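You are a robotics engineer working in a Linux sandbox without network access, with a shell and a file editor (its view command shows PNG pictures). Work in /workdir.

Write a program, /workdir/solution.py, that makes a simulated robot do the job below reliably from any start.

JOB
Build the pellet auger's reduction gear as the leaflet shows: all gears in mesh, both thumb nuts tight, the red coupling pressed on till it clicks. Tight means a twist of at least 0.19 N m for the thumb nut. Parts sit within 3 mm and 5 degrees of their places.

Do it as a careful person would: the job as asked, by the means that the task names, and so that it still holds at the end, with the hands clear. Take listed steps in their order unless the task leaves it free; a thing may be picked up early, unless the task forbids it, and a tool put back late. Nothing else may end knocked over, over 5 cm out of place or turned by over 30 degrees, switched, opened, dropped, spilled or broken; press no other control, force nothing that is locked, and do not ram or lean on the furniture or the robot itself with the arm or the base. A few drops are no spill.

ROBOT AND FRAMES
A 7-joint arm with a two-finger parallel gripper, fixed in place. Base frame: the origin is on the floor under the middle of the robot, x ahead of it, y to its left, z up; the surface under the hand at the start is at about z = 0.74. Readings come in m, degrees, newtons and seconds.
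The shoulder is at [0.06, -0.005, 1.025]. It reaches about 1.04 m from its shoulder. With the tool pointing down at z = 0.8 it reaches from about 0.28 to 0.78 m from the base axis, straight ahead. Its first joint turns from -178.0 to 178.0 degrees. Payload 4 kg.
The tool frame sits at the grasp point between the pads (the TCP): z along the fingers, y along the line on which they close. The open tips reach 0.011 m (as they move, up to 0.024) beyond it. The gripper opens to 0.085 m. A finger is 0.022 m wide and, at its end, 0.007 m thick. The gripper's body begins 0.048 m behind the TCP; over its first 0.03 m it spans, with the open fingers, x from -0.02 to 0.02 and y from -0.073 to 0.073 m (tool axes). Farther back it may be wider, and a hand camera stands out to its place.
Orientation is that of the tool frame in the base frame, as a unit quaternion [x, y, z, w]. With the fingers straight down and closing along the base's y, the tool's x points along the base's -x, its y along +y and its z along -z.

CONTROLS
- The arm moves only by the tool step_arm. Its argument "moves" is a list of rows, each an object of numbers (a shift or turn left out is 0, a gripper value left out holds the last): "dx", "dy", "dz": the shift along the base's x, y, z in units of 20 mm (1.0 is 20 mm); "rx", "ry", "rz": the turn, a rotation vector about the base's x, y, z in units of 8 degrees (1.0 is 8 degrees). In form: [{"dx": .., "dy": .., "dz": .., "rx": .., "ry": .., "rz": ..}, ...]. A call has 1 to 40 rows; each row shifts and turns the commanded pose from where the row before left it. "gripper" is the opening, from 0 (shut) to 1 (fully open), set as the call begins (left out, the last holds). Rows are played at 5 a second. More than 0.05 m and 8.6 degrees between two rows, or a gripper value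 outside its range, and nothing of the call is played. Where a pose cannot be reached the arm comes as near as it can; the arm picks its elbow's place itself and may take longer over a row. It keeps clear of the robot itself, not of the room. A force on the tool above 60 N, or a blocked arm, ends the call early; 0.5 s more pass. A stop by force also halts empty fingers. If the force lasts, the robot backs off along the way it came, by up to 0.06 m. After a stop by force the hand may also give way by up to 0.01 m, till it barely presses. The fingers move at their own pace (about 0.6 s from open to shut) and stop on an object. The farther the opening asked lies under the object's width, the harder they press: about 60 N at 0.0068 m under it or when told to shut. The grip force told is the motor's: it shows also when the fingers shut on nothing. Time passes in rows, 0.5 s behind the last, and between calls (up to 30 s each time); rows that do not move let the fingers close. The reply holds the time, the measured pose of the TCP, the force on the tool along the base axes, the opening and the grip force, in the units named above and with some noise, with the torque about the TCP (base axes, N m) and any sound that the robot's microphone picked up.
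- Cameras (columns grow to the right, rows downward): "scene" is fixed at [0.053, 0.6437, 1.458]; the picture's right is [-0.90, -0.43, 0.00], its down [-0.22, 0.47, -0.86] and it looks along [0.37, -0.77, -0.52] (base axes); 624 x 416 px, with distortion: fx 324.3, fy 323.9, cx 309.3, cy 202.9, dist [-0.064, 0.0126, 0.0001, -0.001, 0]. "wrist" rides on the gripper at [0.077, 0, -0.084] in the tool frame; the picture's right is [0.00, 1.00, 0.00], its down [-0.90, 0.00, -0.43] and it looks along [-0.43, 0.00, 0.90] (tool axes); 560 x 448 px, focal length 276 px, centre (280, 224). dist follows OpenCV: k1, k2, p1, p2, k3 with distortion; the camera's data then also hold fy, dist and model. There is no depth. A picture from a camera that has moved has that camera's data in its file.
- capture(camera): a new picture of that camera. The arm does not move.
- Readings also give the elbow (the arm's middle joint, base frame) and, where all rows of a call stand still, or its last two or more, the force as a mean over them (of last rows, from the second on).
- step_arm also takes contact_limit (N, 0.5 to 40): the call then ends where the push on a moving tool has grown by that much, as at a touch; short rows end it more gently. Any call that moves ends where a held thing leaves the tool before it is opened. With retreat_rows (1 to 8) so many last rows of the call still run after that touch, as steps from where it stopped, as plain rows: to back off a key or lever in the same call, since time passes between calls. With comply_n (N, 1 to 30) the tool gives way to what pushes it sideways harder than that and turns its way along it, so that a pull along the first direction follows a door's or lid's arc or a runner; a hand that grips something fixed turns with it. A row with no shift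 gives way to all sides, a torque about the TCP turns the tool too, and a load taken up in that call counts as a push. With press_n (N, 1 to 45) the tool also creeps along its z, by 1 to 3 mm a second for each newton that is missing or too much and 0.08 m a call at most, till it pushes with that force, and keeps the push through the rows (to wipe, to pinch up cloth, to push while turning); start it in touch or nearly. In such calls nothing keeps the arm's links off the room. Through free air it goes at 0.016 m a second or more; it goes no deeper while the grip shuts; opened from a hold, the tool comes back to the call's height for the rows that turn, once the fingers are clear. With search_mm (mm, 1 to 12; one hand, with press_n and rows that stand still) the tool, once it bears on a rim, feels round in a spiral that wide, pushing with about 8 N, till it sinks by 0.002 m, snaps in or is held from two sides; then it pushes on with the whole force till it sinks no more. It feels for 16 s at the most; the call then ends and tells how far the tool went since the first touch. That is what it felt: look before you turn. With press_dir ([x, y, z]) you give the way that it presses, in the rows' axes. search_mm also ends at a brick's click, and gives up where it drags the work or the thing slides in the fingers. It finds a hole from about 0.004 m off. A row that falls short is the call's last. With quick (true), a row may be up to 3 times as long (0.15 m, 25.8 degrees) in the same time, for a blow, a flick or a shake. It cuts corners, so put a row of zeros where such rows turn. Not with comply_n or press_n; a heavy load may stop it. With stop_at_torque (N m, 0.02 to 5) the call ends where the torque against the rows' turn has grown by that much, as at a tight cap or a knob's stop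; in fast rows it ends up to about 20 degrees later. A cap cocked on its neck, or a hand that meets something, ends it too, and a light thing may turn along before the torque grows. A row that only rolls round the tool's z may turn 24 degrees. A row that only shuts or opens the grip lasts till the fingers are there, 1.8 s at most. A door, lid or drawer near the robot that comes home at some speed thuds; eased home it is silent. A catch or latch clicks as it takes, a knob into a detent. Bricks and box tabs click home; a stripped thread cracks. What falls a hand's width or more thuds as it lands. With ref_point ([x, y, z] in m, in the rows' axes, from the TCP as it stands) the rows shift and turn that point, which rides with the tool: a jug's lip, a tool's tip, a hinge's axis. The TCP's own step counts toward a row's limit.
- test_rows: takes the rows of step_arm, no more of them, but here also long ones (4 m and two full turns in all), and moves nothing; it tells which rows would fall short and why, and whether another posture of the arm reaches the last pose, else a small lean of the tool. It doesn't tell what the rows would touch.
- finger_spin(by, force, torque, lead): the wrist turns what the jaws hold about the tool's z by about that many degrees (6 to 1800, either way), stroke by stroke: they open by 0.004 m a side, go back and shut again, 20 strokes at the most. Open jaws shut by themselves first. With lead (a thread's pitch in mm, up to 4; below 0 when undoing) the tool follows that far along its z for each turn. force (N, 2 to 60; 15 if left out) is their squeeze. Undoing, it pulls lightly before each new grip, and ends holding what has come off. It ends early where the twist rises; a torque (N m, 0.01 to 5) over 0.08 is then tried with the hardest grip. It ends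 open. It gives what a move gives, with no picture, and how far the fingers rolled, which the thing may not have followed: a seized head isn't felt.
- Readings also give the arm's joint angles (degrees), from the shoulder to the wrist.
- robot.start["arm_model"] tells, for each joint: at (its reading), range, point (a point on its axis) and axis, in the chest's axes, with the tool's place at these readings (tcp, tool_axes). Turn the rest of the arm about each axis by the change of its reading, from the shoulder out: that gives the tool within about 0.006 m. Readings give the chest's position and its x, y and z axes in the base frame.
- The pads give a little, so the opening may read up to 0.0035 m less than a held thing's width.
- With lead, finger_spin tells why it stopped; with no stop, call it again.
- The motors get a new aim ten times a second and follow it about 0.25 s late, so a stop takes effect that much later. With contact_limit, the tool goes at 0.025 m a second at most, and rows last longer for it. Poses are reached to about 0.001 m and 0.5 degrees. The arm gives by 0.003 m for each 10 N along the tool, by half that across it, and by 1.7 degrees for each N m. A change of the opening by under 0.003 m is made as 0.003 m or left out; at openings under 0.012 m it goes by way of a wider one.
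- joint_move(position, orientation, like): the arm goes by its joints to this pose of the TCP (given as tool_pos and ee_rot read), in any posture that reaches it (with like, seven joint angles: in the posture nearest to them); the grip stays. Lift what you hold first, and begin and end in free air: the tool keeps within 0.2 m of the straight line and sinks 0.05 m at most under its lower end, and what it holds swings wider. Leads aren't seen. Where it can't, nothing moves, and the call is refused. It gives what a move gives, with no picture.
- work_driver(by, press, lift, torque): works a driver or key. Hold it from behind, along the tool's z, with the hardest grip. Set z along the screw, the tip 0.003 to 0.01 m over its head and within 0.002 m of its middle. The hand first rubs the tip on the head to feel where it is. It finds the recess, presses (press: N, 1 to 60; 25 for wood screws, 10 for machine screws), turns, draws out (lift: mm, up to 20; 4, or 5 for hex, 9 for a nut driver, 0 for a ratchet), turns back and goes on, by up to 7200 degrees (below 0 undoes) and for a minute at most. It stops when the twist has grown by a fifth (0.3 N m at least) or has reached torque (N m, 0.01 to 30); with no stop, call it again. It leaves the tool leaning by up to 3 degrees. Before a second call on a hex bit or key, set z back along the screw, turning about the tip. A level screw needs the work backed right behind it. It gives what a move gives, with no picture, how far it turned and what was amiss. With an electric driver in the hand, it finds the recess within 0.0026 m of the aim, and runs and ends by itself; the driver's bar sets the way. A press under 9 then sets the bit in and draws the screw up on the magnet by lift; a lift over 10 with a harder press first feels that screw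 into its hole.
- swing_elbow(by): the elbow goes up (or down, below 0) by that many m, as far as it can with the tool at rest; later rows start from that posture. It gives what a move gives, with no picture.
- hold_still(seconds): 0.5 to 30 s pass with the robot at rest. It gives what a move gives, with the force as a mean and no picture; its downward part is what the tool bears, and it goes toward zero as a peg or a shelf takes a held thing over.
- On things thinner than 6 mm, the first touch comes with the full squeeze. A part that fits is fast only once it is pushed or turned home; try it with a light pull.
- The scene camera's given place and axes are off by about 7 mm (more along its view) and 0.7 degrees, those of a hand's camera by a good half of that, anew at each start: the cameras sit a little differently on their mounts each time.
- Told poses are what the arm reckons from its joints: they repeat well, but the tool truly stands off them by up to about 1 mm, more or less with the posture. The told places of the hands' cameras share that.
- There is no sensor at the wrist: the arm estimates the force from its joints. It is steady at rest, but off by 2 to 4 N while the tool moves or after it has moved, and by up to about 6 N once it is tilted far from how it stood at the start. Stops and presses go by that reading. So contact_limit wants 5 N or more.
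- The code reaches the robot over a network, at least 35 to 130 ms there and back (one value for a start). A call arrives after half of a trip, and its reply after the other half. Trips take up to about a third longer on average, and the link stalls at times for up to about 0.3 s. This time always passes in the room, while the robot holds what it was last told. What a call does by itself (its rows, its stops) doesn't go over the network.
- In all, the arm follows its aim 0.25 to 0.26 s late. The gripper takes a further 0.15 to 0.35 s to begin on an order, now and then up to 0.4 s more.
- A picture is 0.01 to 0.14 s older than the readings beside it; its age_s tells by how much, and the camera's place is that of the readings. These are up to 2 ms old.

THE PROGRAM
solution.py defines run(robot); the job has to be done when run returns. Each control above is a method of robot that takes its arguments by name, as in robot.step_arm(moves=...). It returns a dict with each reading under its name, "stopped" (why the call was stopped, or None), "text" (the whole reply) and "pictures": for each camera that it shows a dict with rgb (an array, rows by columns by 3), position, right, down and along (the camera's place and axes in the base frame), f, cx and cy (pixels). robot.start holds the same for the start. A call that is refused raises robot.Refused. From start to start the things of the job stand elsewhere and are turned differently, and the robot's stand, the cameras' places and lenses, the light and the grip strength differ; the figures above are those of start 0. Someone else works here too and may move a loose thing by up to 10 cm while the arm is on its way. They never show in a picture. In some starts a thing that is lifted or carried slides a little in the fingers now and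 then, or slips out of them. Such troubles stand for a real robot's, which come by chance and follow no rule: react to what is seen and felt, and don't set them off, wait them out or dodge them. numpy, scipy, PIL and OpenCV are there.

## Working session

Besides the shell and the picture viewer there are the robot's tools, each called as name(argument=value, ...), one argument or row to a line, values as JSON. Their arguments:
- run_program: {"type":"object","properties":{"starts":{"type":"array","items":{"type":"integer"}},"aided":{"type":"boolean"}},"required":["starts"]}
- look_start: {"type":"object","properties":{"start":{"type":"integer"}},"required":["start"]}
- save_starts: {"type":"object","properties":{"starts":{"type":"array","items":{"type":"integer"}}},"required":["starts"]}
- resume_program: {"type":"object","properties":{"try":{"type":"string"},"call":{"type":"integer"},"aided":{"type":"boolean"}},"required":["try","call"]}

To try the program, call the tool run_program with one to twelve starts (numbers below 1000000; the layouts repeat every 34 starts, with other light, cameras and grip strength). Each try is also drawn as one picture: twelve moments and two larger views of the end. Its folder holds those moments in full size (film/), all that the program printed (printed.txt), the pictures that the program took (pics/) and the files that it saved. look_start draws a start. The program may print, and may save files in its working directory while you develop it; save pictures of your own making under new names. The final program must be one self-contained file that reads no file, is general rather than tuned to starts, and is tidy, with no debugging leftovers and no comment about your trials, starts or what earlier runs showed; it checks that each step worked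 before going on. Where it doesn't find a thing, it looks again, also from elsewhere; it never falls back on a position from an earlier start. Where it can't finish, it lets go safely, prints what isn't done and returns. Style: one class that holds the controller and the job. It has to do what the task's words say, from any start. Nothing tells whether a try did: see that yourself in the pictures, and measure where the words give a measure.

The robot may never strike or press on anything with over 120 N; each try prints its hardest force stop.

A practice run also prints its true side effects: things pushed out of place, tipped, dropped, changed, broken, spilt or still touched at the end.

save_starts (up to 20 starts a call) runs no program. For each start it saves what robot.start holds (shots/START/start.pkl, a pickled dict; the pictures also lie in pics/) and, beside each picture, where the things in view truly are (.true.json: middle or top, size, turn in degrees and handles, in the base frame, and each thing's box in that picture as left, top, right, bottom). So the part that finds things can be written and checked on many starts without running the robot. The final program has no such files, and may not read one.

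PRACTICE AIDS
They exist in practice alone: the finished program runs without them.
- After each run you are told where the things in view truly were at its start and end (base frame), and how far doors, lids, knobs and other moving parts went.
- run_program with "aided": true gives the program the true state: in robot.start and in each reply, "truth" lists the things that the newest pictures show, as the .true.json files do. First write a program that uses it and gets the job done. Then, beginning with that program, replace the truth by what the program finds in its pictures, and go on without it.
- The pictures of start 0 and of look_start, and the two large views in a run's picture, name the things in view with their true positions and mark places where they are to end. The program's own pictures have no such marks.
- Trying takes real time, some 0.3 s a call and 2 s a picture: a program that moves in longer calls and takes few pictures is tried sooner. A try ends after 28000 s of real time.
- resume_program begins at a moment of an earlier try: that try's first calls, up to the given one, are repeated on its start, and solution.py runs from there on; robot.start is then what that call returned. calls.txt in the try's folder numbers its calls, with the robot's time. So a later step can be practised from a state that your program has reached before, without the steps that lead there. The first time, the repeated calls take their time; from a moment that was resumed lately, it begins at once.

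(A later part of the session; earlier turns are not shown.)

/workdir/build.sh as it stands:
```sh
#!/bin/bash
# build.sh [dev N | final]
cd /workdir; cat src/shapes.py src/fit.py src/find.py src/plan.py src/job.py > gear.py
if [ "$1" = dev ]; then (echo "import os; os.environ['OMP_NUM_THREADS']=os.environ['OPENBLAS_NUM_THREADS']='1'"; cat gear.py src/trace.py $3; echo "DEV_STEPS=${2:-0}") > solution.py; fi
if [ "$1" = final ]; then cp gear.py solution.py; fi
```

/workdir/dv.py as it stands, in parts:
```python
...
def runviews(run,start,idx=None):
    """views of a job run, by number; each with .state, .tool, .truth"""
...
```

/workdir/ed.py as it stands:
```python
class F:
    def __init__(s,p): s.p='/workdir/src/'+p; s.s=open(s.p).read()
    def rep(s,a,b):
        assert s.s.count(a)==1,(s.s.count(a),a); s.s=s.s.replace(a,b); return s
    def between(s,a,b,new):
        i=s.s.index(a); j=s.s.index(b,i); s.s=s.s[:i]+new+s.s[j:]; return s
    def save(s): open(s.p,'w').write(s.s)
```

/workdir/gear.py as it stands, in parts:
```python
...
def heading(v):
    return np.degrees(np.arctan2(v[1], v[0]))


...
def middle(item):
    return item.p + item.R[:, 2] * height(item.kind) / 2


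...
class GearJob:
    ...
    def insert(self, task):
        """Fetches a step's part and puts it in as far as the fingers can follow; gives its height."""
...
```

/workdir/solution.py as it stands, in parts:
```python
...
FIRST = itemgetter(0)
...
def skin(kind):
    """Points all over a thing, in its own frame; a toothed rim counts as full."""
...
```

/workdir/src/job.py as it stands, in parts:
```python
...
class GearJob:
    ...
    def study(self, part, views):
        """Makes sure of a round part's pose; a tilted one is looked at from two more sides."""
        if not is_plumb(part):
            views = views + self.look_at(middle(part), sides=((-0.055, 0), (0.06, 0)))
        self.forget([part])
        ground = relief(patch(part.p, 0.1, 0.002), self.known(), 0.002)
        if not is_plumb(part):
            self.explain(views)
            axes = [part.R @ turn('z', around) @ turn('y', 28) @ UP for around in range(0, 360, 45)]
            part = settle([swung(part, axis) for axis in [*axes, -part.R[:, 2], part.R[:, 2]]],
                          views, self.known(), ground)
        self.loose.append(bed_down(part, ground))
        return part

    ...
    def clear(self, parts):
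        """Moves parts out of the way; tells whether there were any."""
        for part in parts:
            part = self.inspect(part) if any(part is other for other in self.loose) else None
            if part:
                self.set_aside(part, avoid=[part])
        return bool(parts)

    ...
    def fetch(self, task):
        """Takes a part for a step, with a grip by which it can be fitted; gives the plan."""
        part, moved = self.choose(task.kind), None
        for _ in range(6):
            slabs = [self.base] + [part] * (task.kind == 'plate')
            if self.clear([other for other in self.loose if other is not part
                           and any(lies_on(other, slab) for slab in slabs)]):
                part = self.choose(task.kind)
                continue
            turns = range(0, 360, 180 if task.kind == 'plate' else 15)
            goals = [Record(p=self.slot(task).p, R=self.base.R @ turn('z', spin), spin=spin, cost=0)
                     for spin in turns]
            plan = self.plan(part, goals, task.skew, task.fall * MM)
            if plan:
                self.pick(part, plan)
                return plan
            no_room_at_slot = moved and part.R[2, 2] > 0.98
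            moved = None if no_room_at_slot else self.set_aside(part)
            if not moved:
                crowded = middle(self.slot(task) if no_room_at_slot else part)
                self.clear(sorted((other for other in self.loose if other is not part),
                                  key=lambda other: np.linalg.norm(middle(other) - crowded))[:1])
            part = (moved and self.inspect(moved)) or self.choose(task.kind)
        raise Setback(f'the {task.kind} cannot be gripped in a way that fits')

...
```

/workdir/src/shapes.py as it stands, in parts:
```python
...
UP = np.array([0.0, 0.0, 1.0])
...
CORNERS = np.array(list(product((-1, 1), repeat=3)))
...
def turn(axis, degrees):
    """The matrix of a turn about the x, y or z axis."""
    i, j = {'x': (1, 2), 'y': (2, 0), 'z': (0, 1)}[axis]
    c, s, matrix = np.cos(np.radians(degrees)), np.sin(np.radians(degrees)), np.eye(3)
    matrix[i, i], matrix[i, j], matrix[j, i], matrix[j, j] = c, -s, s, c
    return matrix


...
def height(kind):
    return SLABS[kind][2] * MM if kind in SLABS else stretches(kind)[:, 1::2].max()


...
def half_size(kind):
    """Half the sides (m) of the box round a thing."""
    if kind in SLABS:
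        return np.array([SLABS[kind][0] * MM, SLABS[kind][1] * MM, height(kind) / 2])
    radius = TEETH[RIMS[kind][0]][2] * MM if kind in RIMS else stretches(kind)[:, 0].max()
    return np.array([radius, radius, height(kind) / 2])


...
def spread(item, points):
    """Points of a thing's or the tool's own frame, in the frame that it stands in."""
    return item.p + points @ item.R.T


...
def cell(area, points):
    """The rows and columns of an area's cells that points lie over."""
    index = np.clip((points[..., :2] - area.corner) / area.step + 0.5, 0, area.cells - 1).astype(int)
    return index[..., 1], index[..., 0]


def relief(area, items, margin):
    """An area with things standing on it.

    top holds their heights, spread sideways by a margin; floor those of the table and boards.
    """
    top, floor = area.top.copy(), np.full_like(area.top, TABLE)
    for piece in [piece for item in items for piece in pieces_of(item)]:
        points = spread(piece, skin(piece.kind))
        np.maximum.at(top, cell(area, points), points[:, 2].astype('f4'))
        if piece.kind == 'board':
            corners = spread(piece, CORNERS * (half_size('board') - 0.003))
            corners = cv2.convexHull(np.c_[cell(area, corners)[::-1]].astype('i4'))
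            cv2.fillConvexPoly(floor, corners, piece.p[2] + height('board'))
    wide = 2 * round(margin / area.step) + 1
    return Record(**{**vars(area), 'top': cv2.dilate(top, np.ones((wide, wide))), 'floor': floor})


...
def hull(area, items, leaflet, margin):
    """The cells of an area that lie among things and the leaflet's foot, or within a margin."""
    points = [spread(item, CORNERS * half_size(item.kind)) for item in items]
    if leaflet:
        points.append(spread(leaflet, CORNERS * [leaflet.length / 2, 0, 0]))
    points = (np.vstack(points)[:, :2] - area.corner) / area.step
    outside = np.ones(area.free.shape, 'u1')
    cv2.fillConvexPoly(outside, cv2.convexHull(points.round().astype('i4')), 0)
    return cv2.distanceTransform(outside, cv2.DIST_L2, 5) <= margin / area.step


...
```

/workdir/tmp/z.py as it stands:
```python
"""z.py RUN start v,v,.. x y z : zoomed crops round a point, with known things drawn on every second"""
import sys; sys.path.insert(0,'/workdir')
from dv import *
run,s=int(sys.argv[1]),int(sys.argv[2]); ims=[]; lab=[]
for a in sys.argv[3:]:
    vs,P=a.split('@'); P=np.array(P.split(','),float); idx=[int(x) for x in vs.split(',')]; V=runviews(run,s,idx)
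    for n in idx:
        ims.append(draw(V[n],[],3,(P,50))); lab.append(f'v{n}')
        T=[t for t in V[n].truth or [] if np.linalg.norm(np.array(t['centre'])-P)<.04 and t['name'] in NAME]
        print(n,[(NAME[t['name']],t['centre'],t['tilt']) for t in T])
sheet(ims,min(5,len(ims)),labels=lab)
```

```bash
cd /workdir && cat tmp/t4.py; cat pl.py; cat sv.py
```

```text
import sys; sys.path.insert(0,'/workdir')
from dv import *
np.set_printoptions(precision=4)
import re
def views_before(run,s,kind):
    L=open(f'/workdir/runs/{run:03d}_start{s}/trace.txt').read().split('\n'); out=[]
    for i,l in enumerate(L):
        m=re.search(r'inspect -> <%s \[([^]]*)\] t(\d+)'%kind,l)
        if m and 50<int(m.group(2))<130: out.append(([int(x.split('look v')[1]) for x in L[i-7:i] if 'look v' in x][-2:],np.array(m.group(1).split(),float)))
    return out
for run,s in ((26,71),(26,67),(23,3)):
  for idx,P in views_before(run,s,'short spacer')[::3]:
    V=runviews(run,s,idx); vs=[read_view(v,v.state['tone']) for v in V.values()]; st=vs[0].state
    T=[t for t in vs[0].truth if t['name']=='short spacer' and np.linalg.norm(t['centre']-P)<.02]
    if not T: continue
    P=np.array(T[0]['centre']); print(s,idx,P,T[0]['tilt'],T[0]['yaw'])
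    known=[st['base']]+st['fixtures']+[p for p in st['loose'] if np.linalg.norm(middle(p)-P)>.02]
    for v in vs: paint(v,known)
    g=relief(patch(P,.1,.002),known,.002)
    for az in range(0,180,20):
        it=thing('short spacer',[0,0,0],turn('z',az)@turn('y',90)); it.p+=P-bulk(it)
        r=judge(refine(it,vs,LEVEL,known,(3,2,1.5,1)),vs,g); print('  ',az,'->',((middle(r)-P)*1e3).round(1),round(heading(r.R[:,2])),'m%.2f c%.2f e%.2f q%.2f w%.0f'%(r.match,r.colour,r.edge,r.quality,r.worth))
    r=settle(match_part('short spacer',P,vs,True),vs,known,g); print('  fresh',((middle(r)-P)*1e3).round(1),round(angle(r.R[:,2],UP)),round(heading(r.R[:,2])),'q%.2f w%.0f'%(r.quality,r.worth))
"""replay a survey, then plan the whole job offline"""
from sv import *
def show(x): return f'c{x.cost:.1f} sk{angle(x.held.R[:,2],-UP):.0f} t{angle(x.tool.R[:,2],-UP):.0f} w{x.held.width*1e3:.0f} l{x.lift*1e3:.0f} gt{angle(x.goal.R[:,2],UP):.0f} r{bearing_of(x.goal.p)[0]:.2f}'
class Sim(Replay):
    def inspect(s,part): return part
    def search(s,kind): raise Setback('none '+kind)
    def pick(s,part,plan):
        s.tried+=[plan.tool,tool_for(plan.goal,plan.held)]; s.forget([part]); s.held=plan.held
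        if plan.cost>2.2 or not hasattr(plan.goal,'spin'): s.log.append(f'{s.done+1}.{part.kind}(t{angle(part.R[:,2],UP):.0f} r{bearing_of(part.p)[0]:.2f}) {"" if hasattr(plan.goal,"spin") else "ASIDE "}{show(plan)}')
    def set_down(s,goal):
        p=thing(s.held.kind,goal.p,goal.R); t=angle(p.R[:,2],UP); floor=spread(p,skin(p.kind))[:,2].min()
        if t<40 or p.kind=='bearing': R=p.R if p.kind=='plate' else np.eye(3)
        else:
            t2={'wheel':47,'double gear':42 if t<60 else 180}.get(p.kind,90) if t<170 else 180
            R=turn('z',heading(p.R[:,2]))@turn('y',t2)
        q=thing(p.kind,p.p,R); q.p+=bulk(p)-bulk(q); q.p[2]+=floor-spread(q,skin(q.kind))[:,2].min()
        s.loose.append(q); s.held=None; return q
def one(a):
    run,st=a; f=f'/workdir/tmp/sv_{run}_{st}.pkl'; j=Sim(raw(run,st) if not os.path.exists(f) else [])
    if not os.path.exists(f): j.survey(); pickle.dump({k:getattr(j,k) for k in('base','leaflet','fixtures','loose')},open(f,'wb'))
    j.__dict__.update(pickle.load(open(f,'rb'))); j.log=[]; t=time.time()
    for k,task in enumerate(STEPS):
        j.done=k; j.tried=[]
        try: j.fetch(task); j.held=None
        except Setback as e: j.log.append(f'!! {k+1} {e}')
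    return f'{st}({st%34}) {time.time()-t:.0f}s '+' | '.join(j.log)
if __name__=='__main__':
    from multiprocessing import Pool
    with Pool(2,maxtasksperchild=1) as p:
        for r in p.imap(one,jobs(sys.argv[1:])): print(r,flush=True)
"""replay saved surveys offline: python3 sv.py run:start,start ... ; compares with the truth"""
import sys,os,pickle,time
os.environ['OMP_NUM_THREADS']=os.environ['OPENBLAS_NUM_THREADS']='1'
from dv import *
cv2.setNumThreads(1)
def raw(run,start,n=40):
    f=open(f'/workdir/runs/{run:03d}_start{start}/views.pkl','rb'); D=[]
    while len(D)<n:
        try: d=pickle.load(f)
        except Exception: break
        if d['state']['fixtures']: break
        D.append(d)
    return D
def truth_of(D):
    T=[]
    for d in D:
        for t in d['truth'] or []:
            if t['name'] in NAME and not any(t['name']==u['name'] and np.linalg.norm(np.subtract(t['centre'],u['centre']))<.004 for u in T): T.append(t)
    return T
class Replay(GearJob):
    def __init__(s,D):
        s.D=D; s.k=0
        class R: start=dict(tool_pos=[.4,0,1],ee_rot=[0,1,0,0],time=0,gripper_width=.085,ft_force=[0,0,0],stopped=None,text='',**{'joint angles':[0]*7})
        super().__init__(R)
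    def travel(s,*a,**k): pass
    def look(s):
        d=s.D[s.k]; s.k+=1; v=make_view(d['picture'],d['tool'],d['opening'],s.mount); v.n=d['n']; s.V=getattr(s,'V',[])+[v]; return v
def compare(j,T):
    out=[]; left=list(j.loose); qs=[]
    for t in T:
        k=NAME[t['name']]
        if k in('base','board'): continue
        c=np.array(t['centre']); m=[p for p in left if p.kind==k and np.linalg.norm(middle(p)-c)<.012]
        if not m: out.append(f'MISS {k} {c} t{t["tilt"]}'); continue
        p=m[0]; left=[o for o in left if o is not p]; tl=angle(p.R[:,2],UP); tt=t['tilt']
        if k in REVERSIBLE: tl,tt=min(tl,180-tl),min(tt,180-tt)
        qs.append(getattr(p,'quality',9))
        if abs(tl-tt)>10: out.append(f'TILT {k} {c} t{tt} seen{tl:.0f}')
    for p in left:
        if not(p.kind in ("nut","coupling") and p.quality>1.5): out.append(f'PHANTOM {p.kind} {middle(p).round(3)} t{angle(p.R[:,2],UP):.0f} q{getattr(p,"quality",0):.2f}')
    return f"meanq{np.mean([q for q in qs if q<9]):.2f} "+f'minq{min(qs):.2f} n{len(j.loose)} '+'; '.join(out)
def one(a):
    run,s=a; D=raw(run,s); j=Replay(D); t=time.time()
    try: j.survey()
    except Exception as e: return f'{s}: {type(e).__name__} {e}'
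    return f'{s}({s%34}) {time.time()-t:.0f}s tone{j.tone} base m{j.base.match:.2f} boards{sum(f.kind=="board" for f in j.fixtures)} leaf{j.leaflet is not None} '+compare(j,truth_of(D))
def jobs(args): return [(int(a.split(':')[0]),int(s)) for a in args for s in a.split(':')[1].split(',')]
if __name__=='__main__':
    from multiprocessing import Pool
    np.set_printoptions(precision=3)
    with Pool(2,maxtasksperchild=1) as p:
        for r in p.imap(one,jobs(sys.argv[1:])): print(r,flush=True)
```

```bash
cd /workdir && export OMP_NUM_THREADS=1 && timeout 500 python3 tmp/t4.py
```

```text
71 [69, 70] [0.576 0.261 0.747] 90 42.0
   0 -> [ 1.4 -0.4  2.1] 2 m0.30 c0.64 e0.15 q1.09 w93
   20 -> [0.1 0.6 2.9] 20 m0.30 c0.71 e0.30 q1.31 w144
   40 -> [1.  0.9 3.4] 40 m0.38 c0.81 e0.45 q1.64 w215
   60 -> [0.3 0.3 2.8] 58 m0.33 c0.76 e0.34 q1.43 w165
   80 -> [-0.8  0.4 -0.8] 78 m0.26 c0.71 e0.10 q1.07 w89
   100 -> [-0.9 -0.3 -1.2] 98 m0.25 c0.70 e0.11 q1.06 w90
   120 -> [0.6 0.2 0.8] 130 m0.51 c0.84 e0.34 q1.69 w238
   140 -> [1.  0.2 1.6] 135 m0.54 c0.84 e0.42 q1.79 w272
   160 -> [ 0.  -0.5  0.3] 161 m0.32 c0.76 e0.10 q1.19 w104
  fresh [0.7 0.4 1.4] 90 132 q1.71 w245
71 [93, 94] [0.576 0.261 0.747] 90 42.0
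   0 -> [ 1.6 -0.5  2.5] 1 m0.34 c0.59 e0.17 q1.10 w96
   20 -> [0.1 0.2 0. ] 18 m0.28 c0.71 e0.21 q1.19 w113
   40 -> [1.  0.  0.8] 39 m0.33 c0.78 e0.39 q1.49 w179
   60 -> [0.6 0.3 1.9] 57 m0.38 c0.73 e0.38 q1.50 w186
   80 -> [0.  0.5 1.7] 74 m0.28 c0.69 e0.11 q1.09 w92
   100 -> [-0.6 -0.9 -0.7] 100 m0.28 c0.64 e0.08 q1.00 w79
   120 -> [0.6 0.2 0.3] 128 m0.51 c0.81 e0.30 q1.62 w219
   140 -> [0.8 0.4 1. ] 136 m0.52 c0.84 e0.33 q1.68 w234
   160 -> [-0.1 -1.1  0.8] 161 m0.38 c0.65 e0.15 q1.18 w108
  fresh [1.1 1.9 5.8] 94 43 q1.67 w215
71 [119, 120] [0.576 0.261 0.747] 90 42.0
   0 -> [ 1.3 -0.1  0.8] 0 m0.29 c0.65 e0.12 q1.06 w85
   20 -> [0.1 0.9 1.7] 17 m0.33 c0.73 e0.26 q1.32 w140
   40 -> [1.4 0.3 2.2] 38 m0.35 c0.81 e0.41 q1.56 w194
   60 -> [-0.4  0.5  1. ] 59 m0.35 c0.73 e0.30 q1.39 w156
   80 -> [1.  0.4 1.1] 81 m0.28 c0.68 e0.12 q1.08 w91
   100 -> [-0.8 -0.4 -2.6] 99 m0.26 c0.69 e0.12 q0.98 w85
   120 -> [0.8 0.  0.1] 130 m0.52 c0.83 e0.35 q1.70 w243
   140 -> [0.8 0.2 1. ] 134 m0.53 c0.83 e0.37 q1.74 w254
   160 -> [-0.2 -1.4  0.8] 160 m0.37 c0.65 e0.13 q1.15 w101
  fresh [0.8 0.3 1.1] 90 132 q1.75 w255
67 [74, 75] [0.26  0.484 0.747] 90 61.0
   0 -> [-0.2 -0.8  0.3] -5 m0.29 c0.56 e0.14 q0.23 w20
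   20 -> [-0.5  0.5 -0.2] 19 m0.27 c0.51 e0.07 q0.02 w9
   40 -> [-0.2 -0.5 -1.4] 38 m0.33 c0.51 e0.22 q0.15 w8
   60 -> [-0.6  0.3  2.1] 59 m0.38 c0.58 e0.36 q0.68 w57
   80 -> [ 0.5 -0.2  0.5] 80 m0.32 c0.54 e0.27 q0.42 w34
   100 -> [-1.1  0.8  0. ] 98 m0.28 c0.50 e0.06 q0.01 w9
   120 -> [-0.3  0.3 -1.7] 119 m0.38 c0.59 e0.09 q0.12 w5
   140 -> [-0.4  0.4  0.3] 149 m0.57 c0.73 e0.38 q0.91 w58
   160 -> [-0.3  0.3  0.3] 152 m0.57 c0.71 e0.46 q0.97 w63
  fresh [0.5 1.6 3.5] 104 63 q1.08 w91
67 [172, 173] [0.259 0.485 0.747] 90 61.0
   0 -> [-0.2  0.4  0. ] 2 m0.32 c0.57 e0.11 q0.19 w15
   20 -> [-0.2  0.5  0.8] 17 m0.33 c0.53 e0.11 q0.22 w19
   40 -> [-0.9  0.4  0.9] 42 m0.29 c0.49 e0.23 q0.20 w18
   60 -> [-0.4  0.1  2.8] 59 m0.32 c0.61 e0.27 q0.61 w53
   80 -> [-0.5 -0.4 -0.3] 79 m0.27 c0.57 e0.17 q0.16 w14
   100 -> [-0.3  1.3  1.4] 96 m0.28 c0.50 e0.08 q0.17 w17
   120 -> [ 0.1  0.3 -1.5] 118 m0.36 c0.59 e0.11 q0.11 w5
   140 -> [-0.1 -0.   1.1] 147 m0.48 c0.72 e0.30 q0.77 w53
   160 -> [-0.  -0.2  1.2] 154 m0.51 c0.71 e0.34 q0.84 w60
  fresh [0.1 0.8 5.3] 90 62 q0.90 w91
3 [53, 54] [0.576 0.261 0.747] 90 42.0
   0 -> [ 0.4  0.8 -0.9] 0 m0.33 c0.59 e0.21 q1.13 w106
   20 -> [-0.4 -0.1  1.5] 21 m0.26 c0.64 e0.23 q1.13 w110
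   40 -> [-0.2 -0.   3. ] 42 m0.36 c0.75 e0.43 q1.54 w195
   60 -> [-0.  -1.3  0.9] 56 m0.38 c0.65 e0.39 q1.41 w171
   80 -> [ 0.7 -0.1 -0.5] 80 m0.27 c0.66 e0.15 q1.07 w92
   100 -> [-0.   0.6 -1.3] 103 m0.32 c0.67 e0.18 q1.17 w116
   120 -> [-0.6 -0.6  0.6] 129 m0.51 c0.76 e0.32 q1.59 w213
   140 -> [-0.5 -0.6  0.6] 133 m0.50 c0.76 e0.32 q1.58 w210
   160 -> [-0.6 -0.4 -1.3] 160 m0.34 c0.68 e0.11 q1.14 w97
  fresh [-0.5 -0.4  1.1] 90 131 q1.60 w216
```

```bash
cd /workdir && export OMP_NUM_THREADS=1 && cat > tmp/t5.py <<'E'
import sys; sys.path.insert(0,'/workdir')
from dv import *
np.set_printoptions(precision=4,suppress=True)
V=runviews(26,67,[74,75]); vs=list(V.values()); st=vs[0].state
for t in vs[0].truth:
    if np.linalg.norm(np.array(t['centre'])-[.26,.484,.747])<.2: print(t['name'],t['centre'],t.get('size'),t['yaw'],t['tilt'])
for b in st['fixtures']:
    if b.kind=='board': print(middle(b),heading(b.R[:,0]),b.match, (np.array([.26,.484,.747])-b.p)@b.R)
E
python3 tmp/t5.py; python3 tmp/z.py 26 67 74,75@0.26,0.484,0.747
```

```text
sealed bearing [0.204, 0.467, 0.756] [0.026, 0.026, 0.008] -129.0 0
double gear [0.374, 0.487, 0.753] [0.057, 0.058, 0.027] 157.0 0
short spacer [0.26, 0.484, 0.747] [0.015, 0.014, 0.013] 61.0 90
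long spacer [0.411, 0.547, 0.76] [0.018, 0.017, 0.041] 52.0 0
brass gear wheel [0.073, 0.5, 0.777] [0.057, 0.058, 0.077] -76.0 21
bearing plate [0.377, 0.427, 0.745] [0.25, 0.046, 0.01] -140.0 0
[0.6304 0.2012 0.746 ] 134.47627135097784 0.760379570881949 [0.4613 0.0661 0.007 ]
[0.1982 0.628  0.746 ] 150.78875212959582 0.776691207085571 [-0.1242  0.0955  0.007 ]
74 [('short spacer', [0.26, 0.484, 0.747], 90)]
75 [('short spacer', [0.26, 0.484, 0.747], 90)]
```

View /workdir/tmp/a.png

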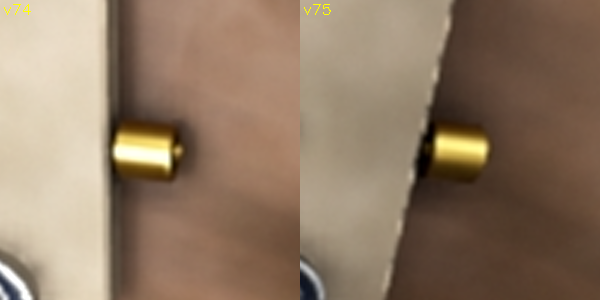

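```bash
cd /workdir && export OMP_NUM_THREADS=1 && cat > e1.py <<'E'
from ed import F
F('shapes.py').rep("""            corners = spread(piece, CORNERS * (half_size('board') - 0.003))
            corners = cv2.convexHull(np.c_[cell(area, corners)[::-1]].astype('i4'))
            cv2.fillConvexPoly(floor, corners, piece.p[2] + height('board'))
""","""            cover(floor, area, spread(piece, CORNERS * (half_size('board') - 0.003)),
                  piece.p[2] + height('board'))
""").rep("""def relief(area, items, margin):""",'''def cover(values, area, points, value):
    """Sets the cells of an area that lie among some points to a value."""
    corners = ((points[:, :2] - area.corner) / area.step).round().astype('i4')
    return cv2.fillConvexPoly(values, cv2.convexHull(corners), value)


def relief(area, items, margin):''').rep("""    points = (np.vstack(points)[:, :2] - area.corner) / area.step
    outside = np.ones(area.free.shape, 'u1')
    cv2.fillConvexPoly(outside, cv2.convexHull(points.round().astype('i4')), 0)
""","""    outside = cover(np.ones(area.free.shape, 'u1'), area, np.vstack(points), 0)
""").save()
F('job.py').rep("""            axes = [part.R @ turn('z', around) @ turn('y', 28) @ UP for around in range(0, 360, 45)]
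""","""            axes = [part.R @ turn('z', around) @ turn('y', 28) @ UP for around in range(0, 360, 45)]
            if abs(part.R[2, 2]) < 0.6:
                axes += [turn('z', around)[0] for around in range(0, 360, 30)]
""").save()
E
python3 e1.py && ./build.sh && timeout 500 python3 tmp/t4.py | grep -A10 '^67'; grep -n "cell(area\|cell(ground" src/*.py
```

```text
67 [74, 75] [0.26  0.484 0.747] 90 61.0
   0 -> [-0.2 -0.8  0.3] -5 m0.29 c0.56 e0.14 q1.00 w85
   20 -> [-0.5  0.5 -0.2] 19 m0.27 c0.51 e0.07 q0.85 w55
   40 -> [-0.2 -0.5 -1.4] 38 m0.33 c0.51 e0.22 q1.05 w97
   60 -> [-0.6  0.3  2.1] 59 m0.38 c0.58 e0.36 q1.32 w160
   80 -> [ 0.5 -0.2  0.5] 80 m0.32 c0.54 e0.27 q1.13 w116
   100 -> [-1.1  0.8  0. ] 98 m0.28 c0.50 e0.06 q0.83 w50
   120 -> [-0.3  0.3 -1.7] 119 m0.38 c0.59 e0.09 q1.03 w82
   140 -> [-0.4  0.4  0.3] 149 m0.57 c0.73 e0.38 q1.68 w244
   160 -> [-0.3  0.3  0.3] 152 m0.57 c0.71 e0.46 q1.73 w266
  fresh [-0.3  0.3  0.4] 90 151 q1.72 w259
67 [172, 173] [0.259 0.485 0.747] 90 61.0
   0 -> [-0.2  0.4  0. ] 2 m0.32 c0.57 e0.11 q1.00 w80
   20 -> [-0.2  0.5  0.8] 17 m0.33 c0.53 e0.11 q0.96 w74
   40 -> [-0.9  0.4  0.9] 42 m0.29 c0.49 e0.23 q1.01 w93
   60 -> [-0.4  0.1  2.8] 59 m0.32 c0.61 e0.27 q1.20 w127
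   80 -> [-0.5 -0.4 -0.3] 79 m0.27 c0.57 e0.17 q1.01 w88
   100 -> [-0.3  1.3  1.4] 96 m0.28 c0.50 e0.08 q0.87 w58
   120 -> [ 0.1  0.3 -1.5] 118 m0.36 c0.59 e0.11 q1.04 w85
   140 -> [-0.1 -0.   1.1] 147 m0.48 c0.72 e0.30 q1.50 w193
   160 -> [-0.  -0.2  1.2] 154 m0.51 c0.71 e0.34 q1.55 w209
  fresh [0.2 0.  1.8] 90 151 q1.58 w216
src/find.py:370:    sunk = np.percentile(ground.floor[cell(ground, points)] - points[:, 2], 93)
src/find.py:417:    under = cell(ground, bulk(item))
src/find.py:444:    seeds = [Record(p=seed, views=nearest_views(views, seed), floor=floors[cell(area, seed)])
src/job.py:322:            row, column = cell(area, place)
src/plan.py:219:            if inside[cell(ground, points)].all() and clash(ground, points) < lift + 0.001:
src/shapes.py:269:def cell(area, points):
src/shapes.py:289:        np.maximum.at(top, cell(area, points), points[:, 2].astype('f4'))
src/shapes.py:299:    return float((ground.top[cell(ground, points)] - points[:, 2]).max())
```

```bash
cd /workdir && export OMP_NUM_THREADS=1 && ls tmp/sv_*; time timeout 570 python3 pl.py 26:58,55,54,62,36,67,46,50,69,71,73,76 25:38,40,35,37,39,42,45,48,49,51
```

```text
tmp/sv_25_35.pkl
tmp/sv_25_37.pkl
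tmp/sv_25_38.pkl
tmp/sv_25_39.pkl
tmp/sv_25_40.pkl
tmp/sv_25_42.pkl
tmp/sv_25_45.pkl
tmp/sv_25_48.pkl
tmp/sv_25_49.pkl
tmp/sv_25_51.pkl
tmp/sv_26_36.pkl
tmp/sv_26_46.pkl
tmp/sv_26_50.pkl
tmp/sv_26_54.pkl
tmp/sv_26_55.pkl
tmp/sv_26_58.pkl
tmp/sv_26_62.pkl
tmp/sv_26_67.pkl
tmp/sv_26_69.pkl
tmp/sv_26_71.pkl
tmp/sv_26_73.pkl
tmp/sv_26_76.pkl
58(24) 2s 14.bearing(t0 r0.80) ASIDE c1.2 sk20 t20 w26 l0 gt0 r0.62 | !! 15 none bearing
55(21) 3s 3.bearing(t0 r0.81) ASIDE c1.2 sk20 t20 w26 l0 gt0 r0.57 | 5.short spacer(t0 r0.83) c2.5 sk30 t30 w15 l1 gt0 r0.55 | 15.bearing(t0 r0.78) ASIDE c1.6 sk20 t20 w26 l0 gt0 r0.60
54(20) 2s 15.bearing(t0 r0.74) ASIDE c-0.1 sk10 t10 w26 l0 gt0 r0.53
62(28) 5s 3.plate(t0 r0.42) ASIDE c0.2 sk0 t0 w46 l0 gt0 r0.53 | 6.wheel(t20 r0.82) c3.1 sk50 t31 w10 l0 gt0 r0.65 | 15.bearing(t39 r0.66) ASIDE c2.0 sk30 t12 w26 l0 gt15 r0.51 | 16.nut(t61 r0.69) ASIDE c2.7 sk60 t1 w25 l0 gt15 r0.52
36(2) 3s 3.plate(t0 r0.34) ASIDE c-0.0 sk0 t0 w46 l0 gt0 r0.46 | 3.bearing(t11 r0.36) ASIDE c-0.7 sk0 t11 w26 l0 gt0 r0.37 | !! 12 none pinion
67(33) 4s 3.bearing(t55 r0.70) ASIDE c2.5 sk40 t19 w26 l0 gt15 r0.58 | 5.short spacer(t90 r0.53) c5.2 sk40 t50 w15 l4 gt0 r0.60 | 15.bearing(t0 r0.75) ASIDE c-0.2 sk10 t10 w26 l0 gt0 r0.53 | 16.nut(t0 r0.75) ASIDE c-0.0 sk10 t10 w25 l0 gt0 r0.53 | 17.nut(t0 r0.77) ASIDE c-0.4 sk10 t10 w25 l0 gt0 r0.53
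46(12) 2s 7.double gear(t41 r0.29) c2.8 sk30 t14 w58 l0 gt0 r0.44
50(16) 2s 11.long spacer(t90 r0.42) c3.8 sk50 t40 w18 l0 gt0 r0.51
69(1) 3s 3.bearing(t41 r0.38) ASIDE c1.9 sk50 t14 w26 l0 gt15 r0.52 | 15.bearing(t0 r0.78) ASIDE c0.9 sk10 t10 w26 l0 gt0 r0.50 | 17.nut(t0 r0.76) ASIDE c0.0 sk10 t10 w25 l0 gt0 r0.53
71(3) 9s 5.nut(t0 r0.44) ASIDE c-1.0 sk0 t0 w25 l0 gt0 r0.48 | 5.long spacer(t2 r0.54) ASIDE c-0.9 sk0 t2 w18 l0 gt0 r0.47 | 5.long spacer(t0 r0.47) ASIDE c-0.9 sk0 t0 w18 l0 gt0 r0.53 | 5.pinion(t1 r0.65) ASIDE c-0.9 sk0 t1 w10 l0 gt0 r0.46 | 5.plate(t0 r0.37) ASIDE c0.1 sk0 t0 w46 l0 gt0 r0.65 | 5.plate(t0 r0.65) ASIDE c-0.5 sk0 t0 w46 l0 gt0 r0.43 | !! 5 the short spacer cannot be gripped in a way that fits | 8.plate(t0 r0.43) ASIDE c-0.1 sk0 t0 w46 l0 gt0 r0.65 | 8.plate(t0 r0.65) ASIDE c-0.5 sk0 t0 w46 l0 gt0 r0.43 | 8.plate(t0 r0.43) ASIDE c0.4 sk10 t10 w46 l0 gt0 r0.65 | 8.plate(t0 r0.65) ASIDE c-0.0 sk10 t10 w46 l0 gt0 r0.43 | 8.plate(t0 r0.43) ASIDE c0.7 sk10 t10 w46 l0 gt0 r0.65 | 8.plate(t0 r0.65) ASIDE c0.3 sk0 t0 w46 l0 gt0 r0.43 | !! 8 the short spacer cannot be gripped in a way that fits | 15.bearing(t45 r0.70) ASIDE c4.3 sk80 t35 w26 l0 gt45 r0.39
73(5) 3s 3.bearing(t47 r0.50) ASIDE c1.1 sk10 t37 w26 l1 gt0 r0.55 | 4.bearing(t50 r0.33) ASIDE c3.0 sk60 t16 w26 l0 gt30 r0.42
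76(8) 2s 6.wheel(t20 r0.81) c2.5 sk40 t20 w10 l0 gt0 r0.63
38(4) 4s 14.bearing(t0 r0.82) ASIDE c1.7 sk20 t20 w26 l0 gt0 r0.60 | 15.bearing(t0 r0.79) ASIDE c1.8 sk20 t20 w26 l0 gt0 r0.60
40(6) 3s 18.coupling(t0 r0.78) ASIDE c1.6 sk20 t20 w25 l0 gt15 r0.46
35(1) 3s 3.bearing(t47 r0.38) ASIDE c2.1 sk50 t12 w26 l0 gt15 r0.52 | 15.bearing(t0 r0.78) ASIDE c1.0 sk20 t20 w26 l0 gt15 r0.50 | 17.nut(t0 r0.76) ASIDE c0.0 sk10 t10 w25 l0 gt0 r0.53
37(3) 4s 5.short spacer(t90 r0.58) ASIDE c8.4 sk90 t0 w15 l0 gt90 r0.49 | 5.short spacer(t90 r0.49) ASIDE c5.8 sk60 t30 w15 l1 gt15 r0.43 | 15.bearing(t45 r0.70) ASIDE c3.5 sk70 t25 w26 l0 gt30 r0.47
39(5) 3s 3.bearing(t48 r0.50) ASIDE c1.4 sk30 t18 w26 l0 gt15 r0.55 | 4.bearing(t51 r0.33) ASIDE c4.9 sk90 t39 w26 l0 gt60 r0.43
42(8) 2s 6.wheel(t21 r0.81) c2.6 sk40 t19 w10 l0 gt0 r0.63
45(11) 3s 3.bearing(t49 r0.38) ASIDE c2.6 sk40 t14 w26 l0 gt0 r0.59 | 15.bearing(t0 r0.77) ASIDE c0.2 sk10 t10 w26 l1 gt0 r0.60
48(14) 4s 14.bearing(t54 r0.71) ASIDE c3.5 sk70 t16 w26 l0 gt30 r0.53 | 15.bearing(t0 r0.86) ASIDE c2.1 sk30 t30 w26 l0 gt15 r0.53
49(15) 2s 
51(17) 4s 4.bearing(t0 r0.77) ASIDE c0.4 sk10 t10 w26 l0 gt0 r0.47 | 14.bearing(t41 r0.45) ASIDE c2.2 sk40 t1 w26 l0 gt15 r0.45 | 17.nut(t0 r0.74) ASIDE c0.8 sk10 t10 w25 l0 gt0 r0.50
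real	0m37.212s
user	1m9.640s
sys	0m1.101s
```

```bash
cd /workdir && cat > e1.py <<'E'
from ed import F
F('job.py').rep("""                self.clear(sorted((other for other in self.loose if other is not part),
                                  key=lambda other: np.linalg.norm(middle(other) - crowded))[:1])
""","""                gaps = [(np.linalg.norm(spread(other, skin(other.kind)) - crowded, axis=1).min(), other)
                        for other in self.loose if other is not part]
                self.clear([other for gap, other in sorted(gaps, key=FIRST)[:1] if gap < 0.13])
""").save()
E
python3 e1.py && ./build.sh dev 0 && python3 -c "import ast;ast.parse(open('solution.py').read())" && tail -3 solution.py
```

```text
    print('sim %.0f real %.0f cpu %.0f MB %.0f' % (_S.t, _tm.time() - t, _tm.process_time(), _rs.getrusage(0).ru_maxrss / 1e3))
DEV_HOOKS = {}
DEV_STEPS=0
```

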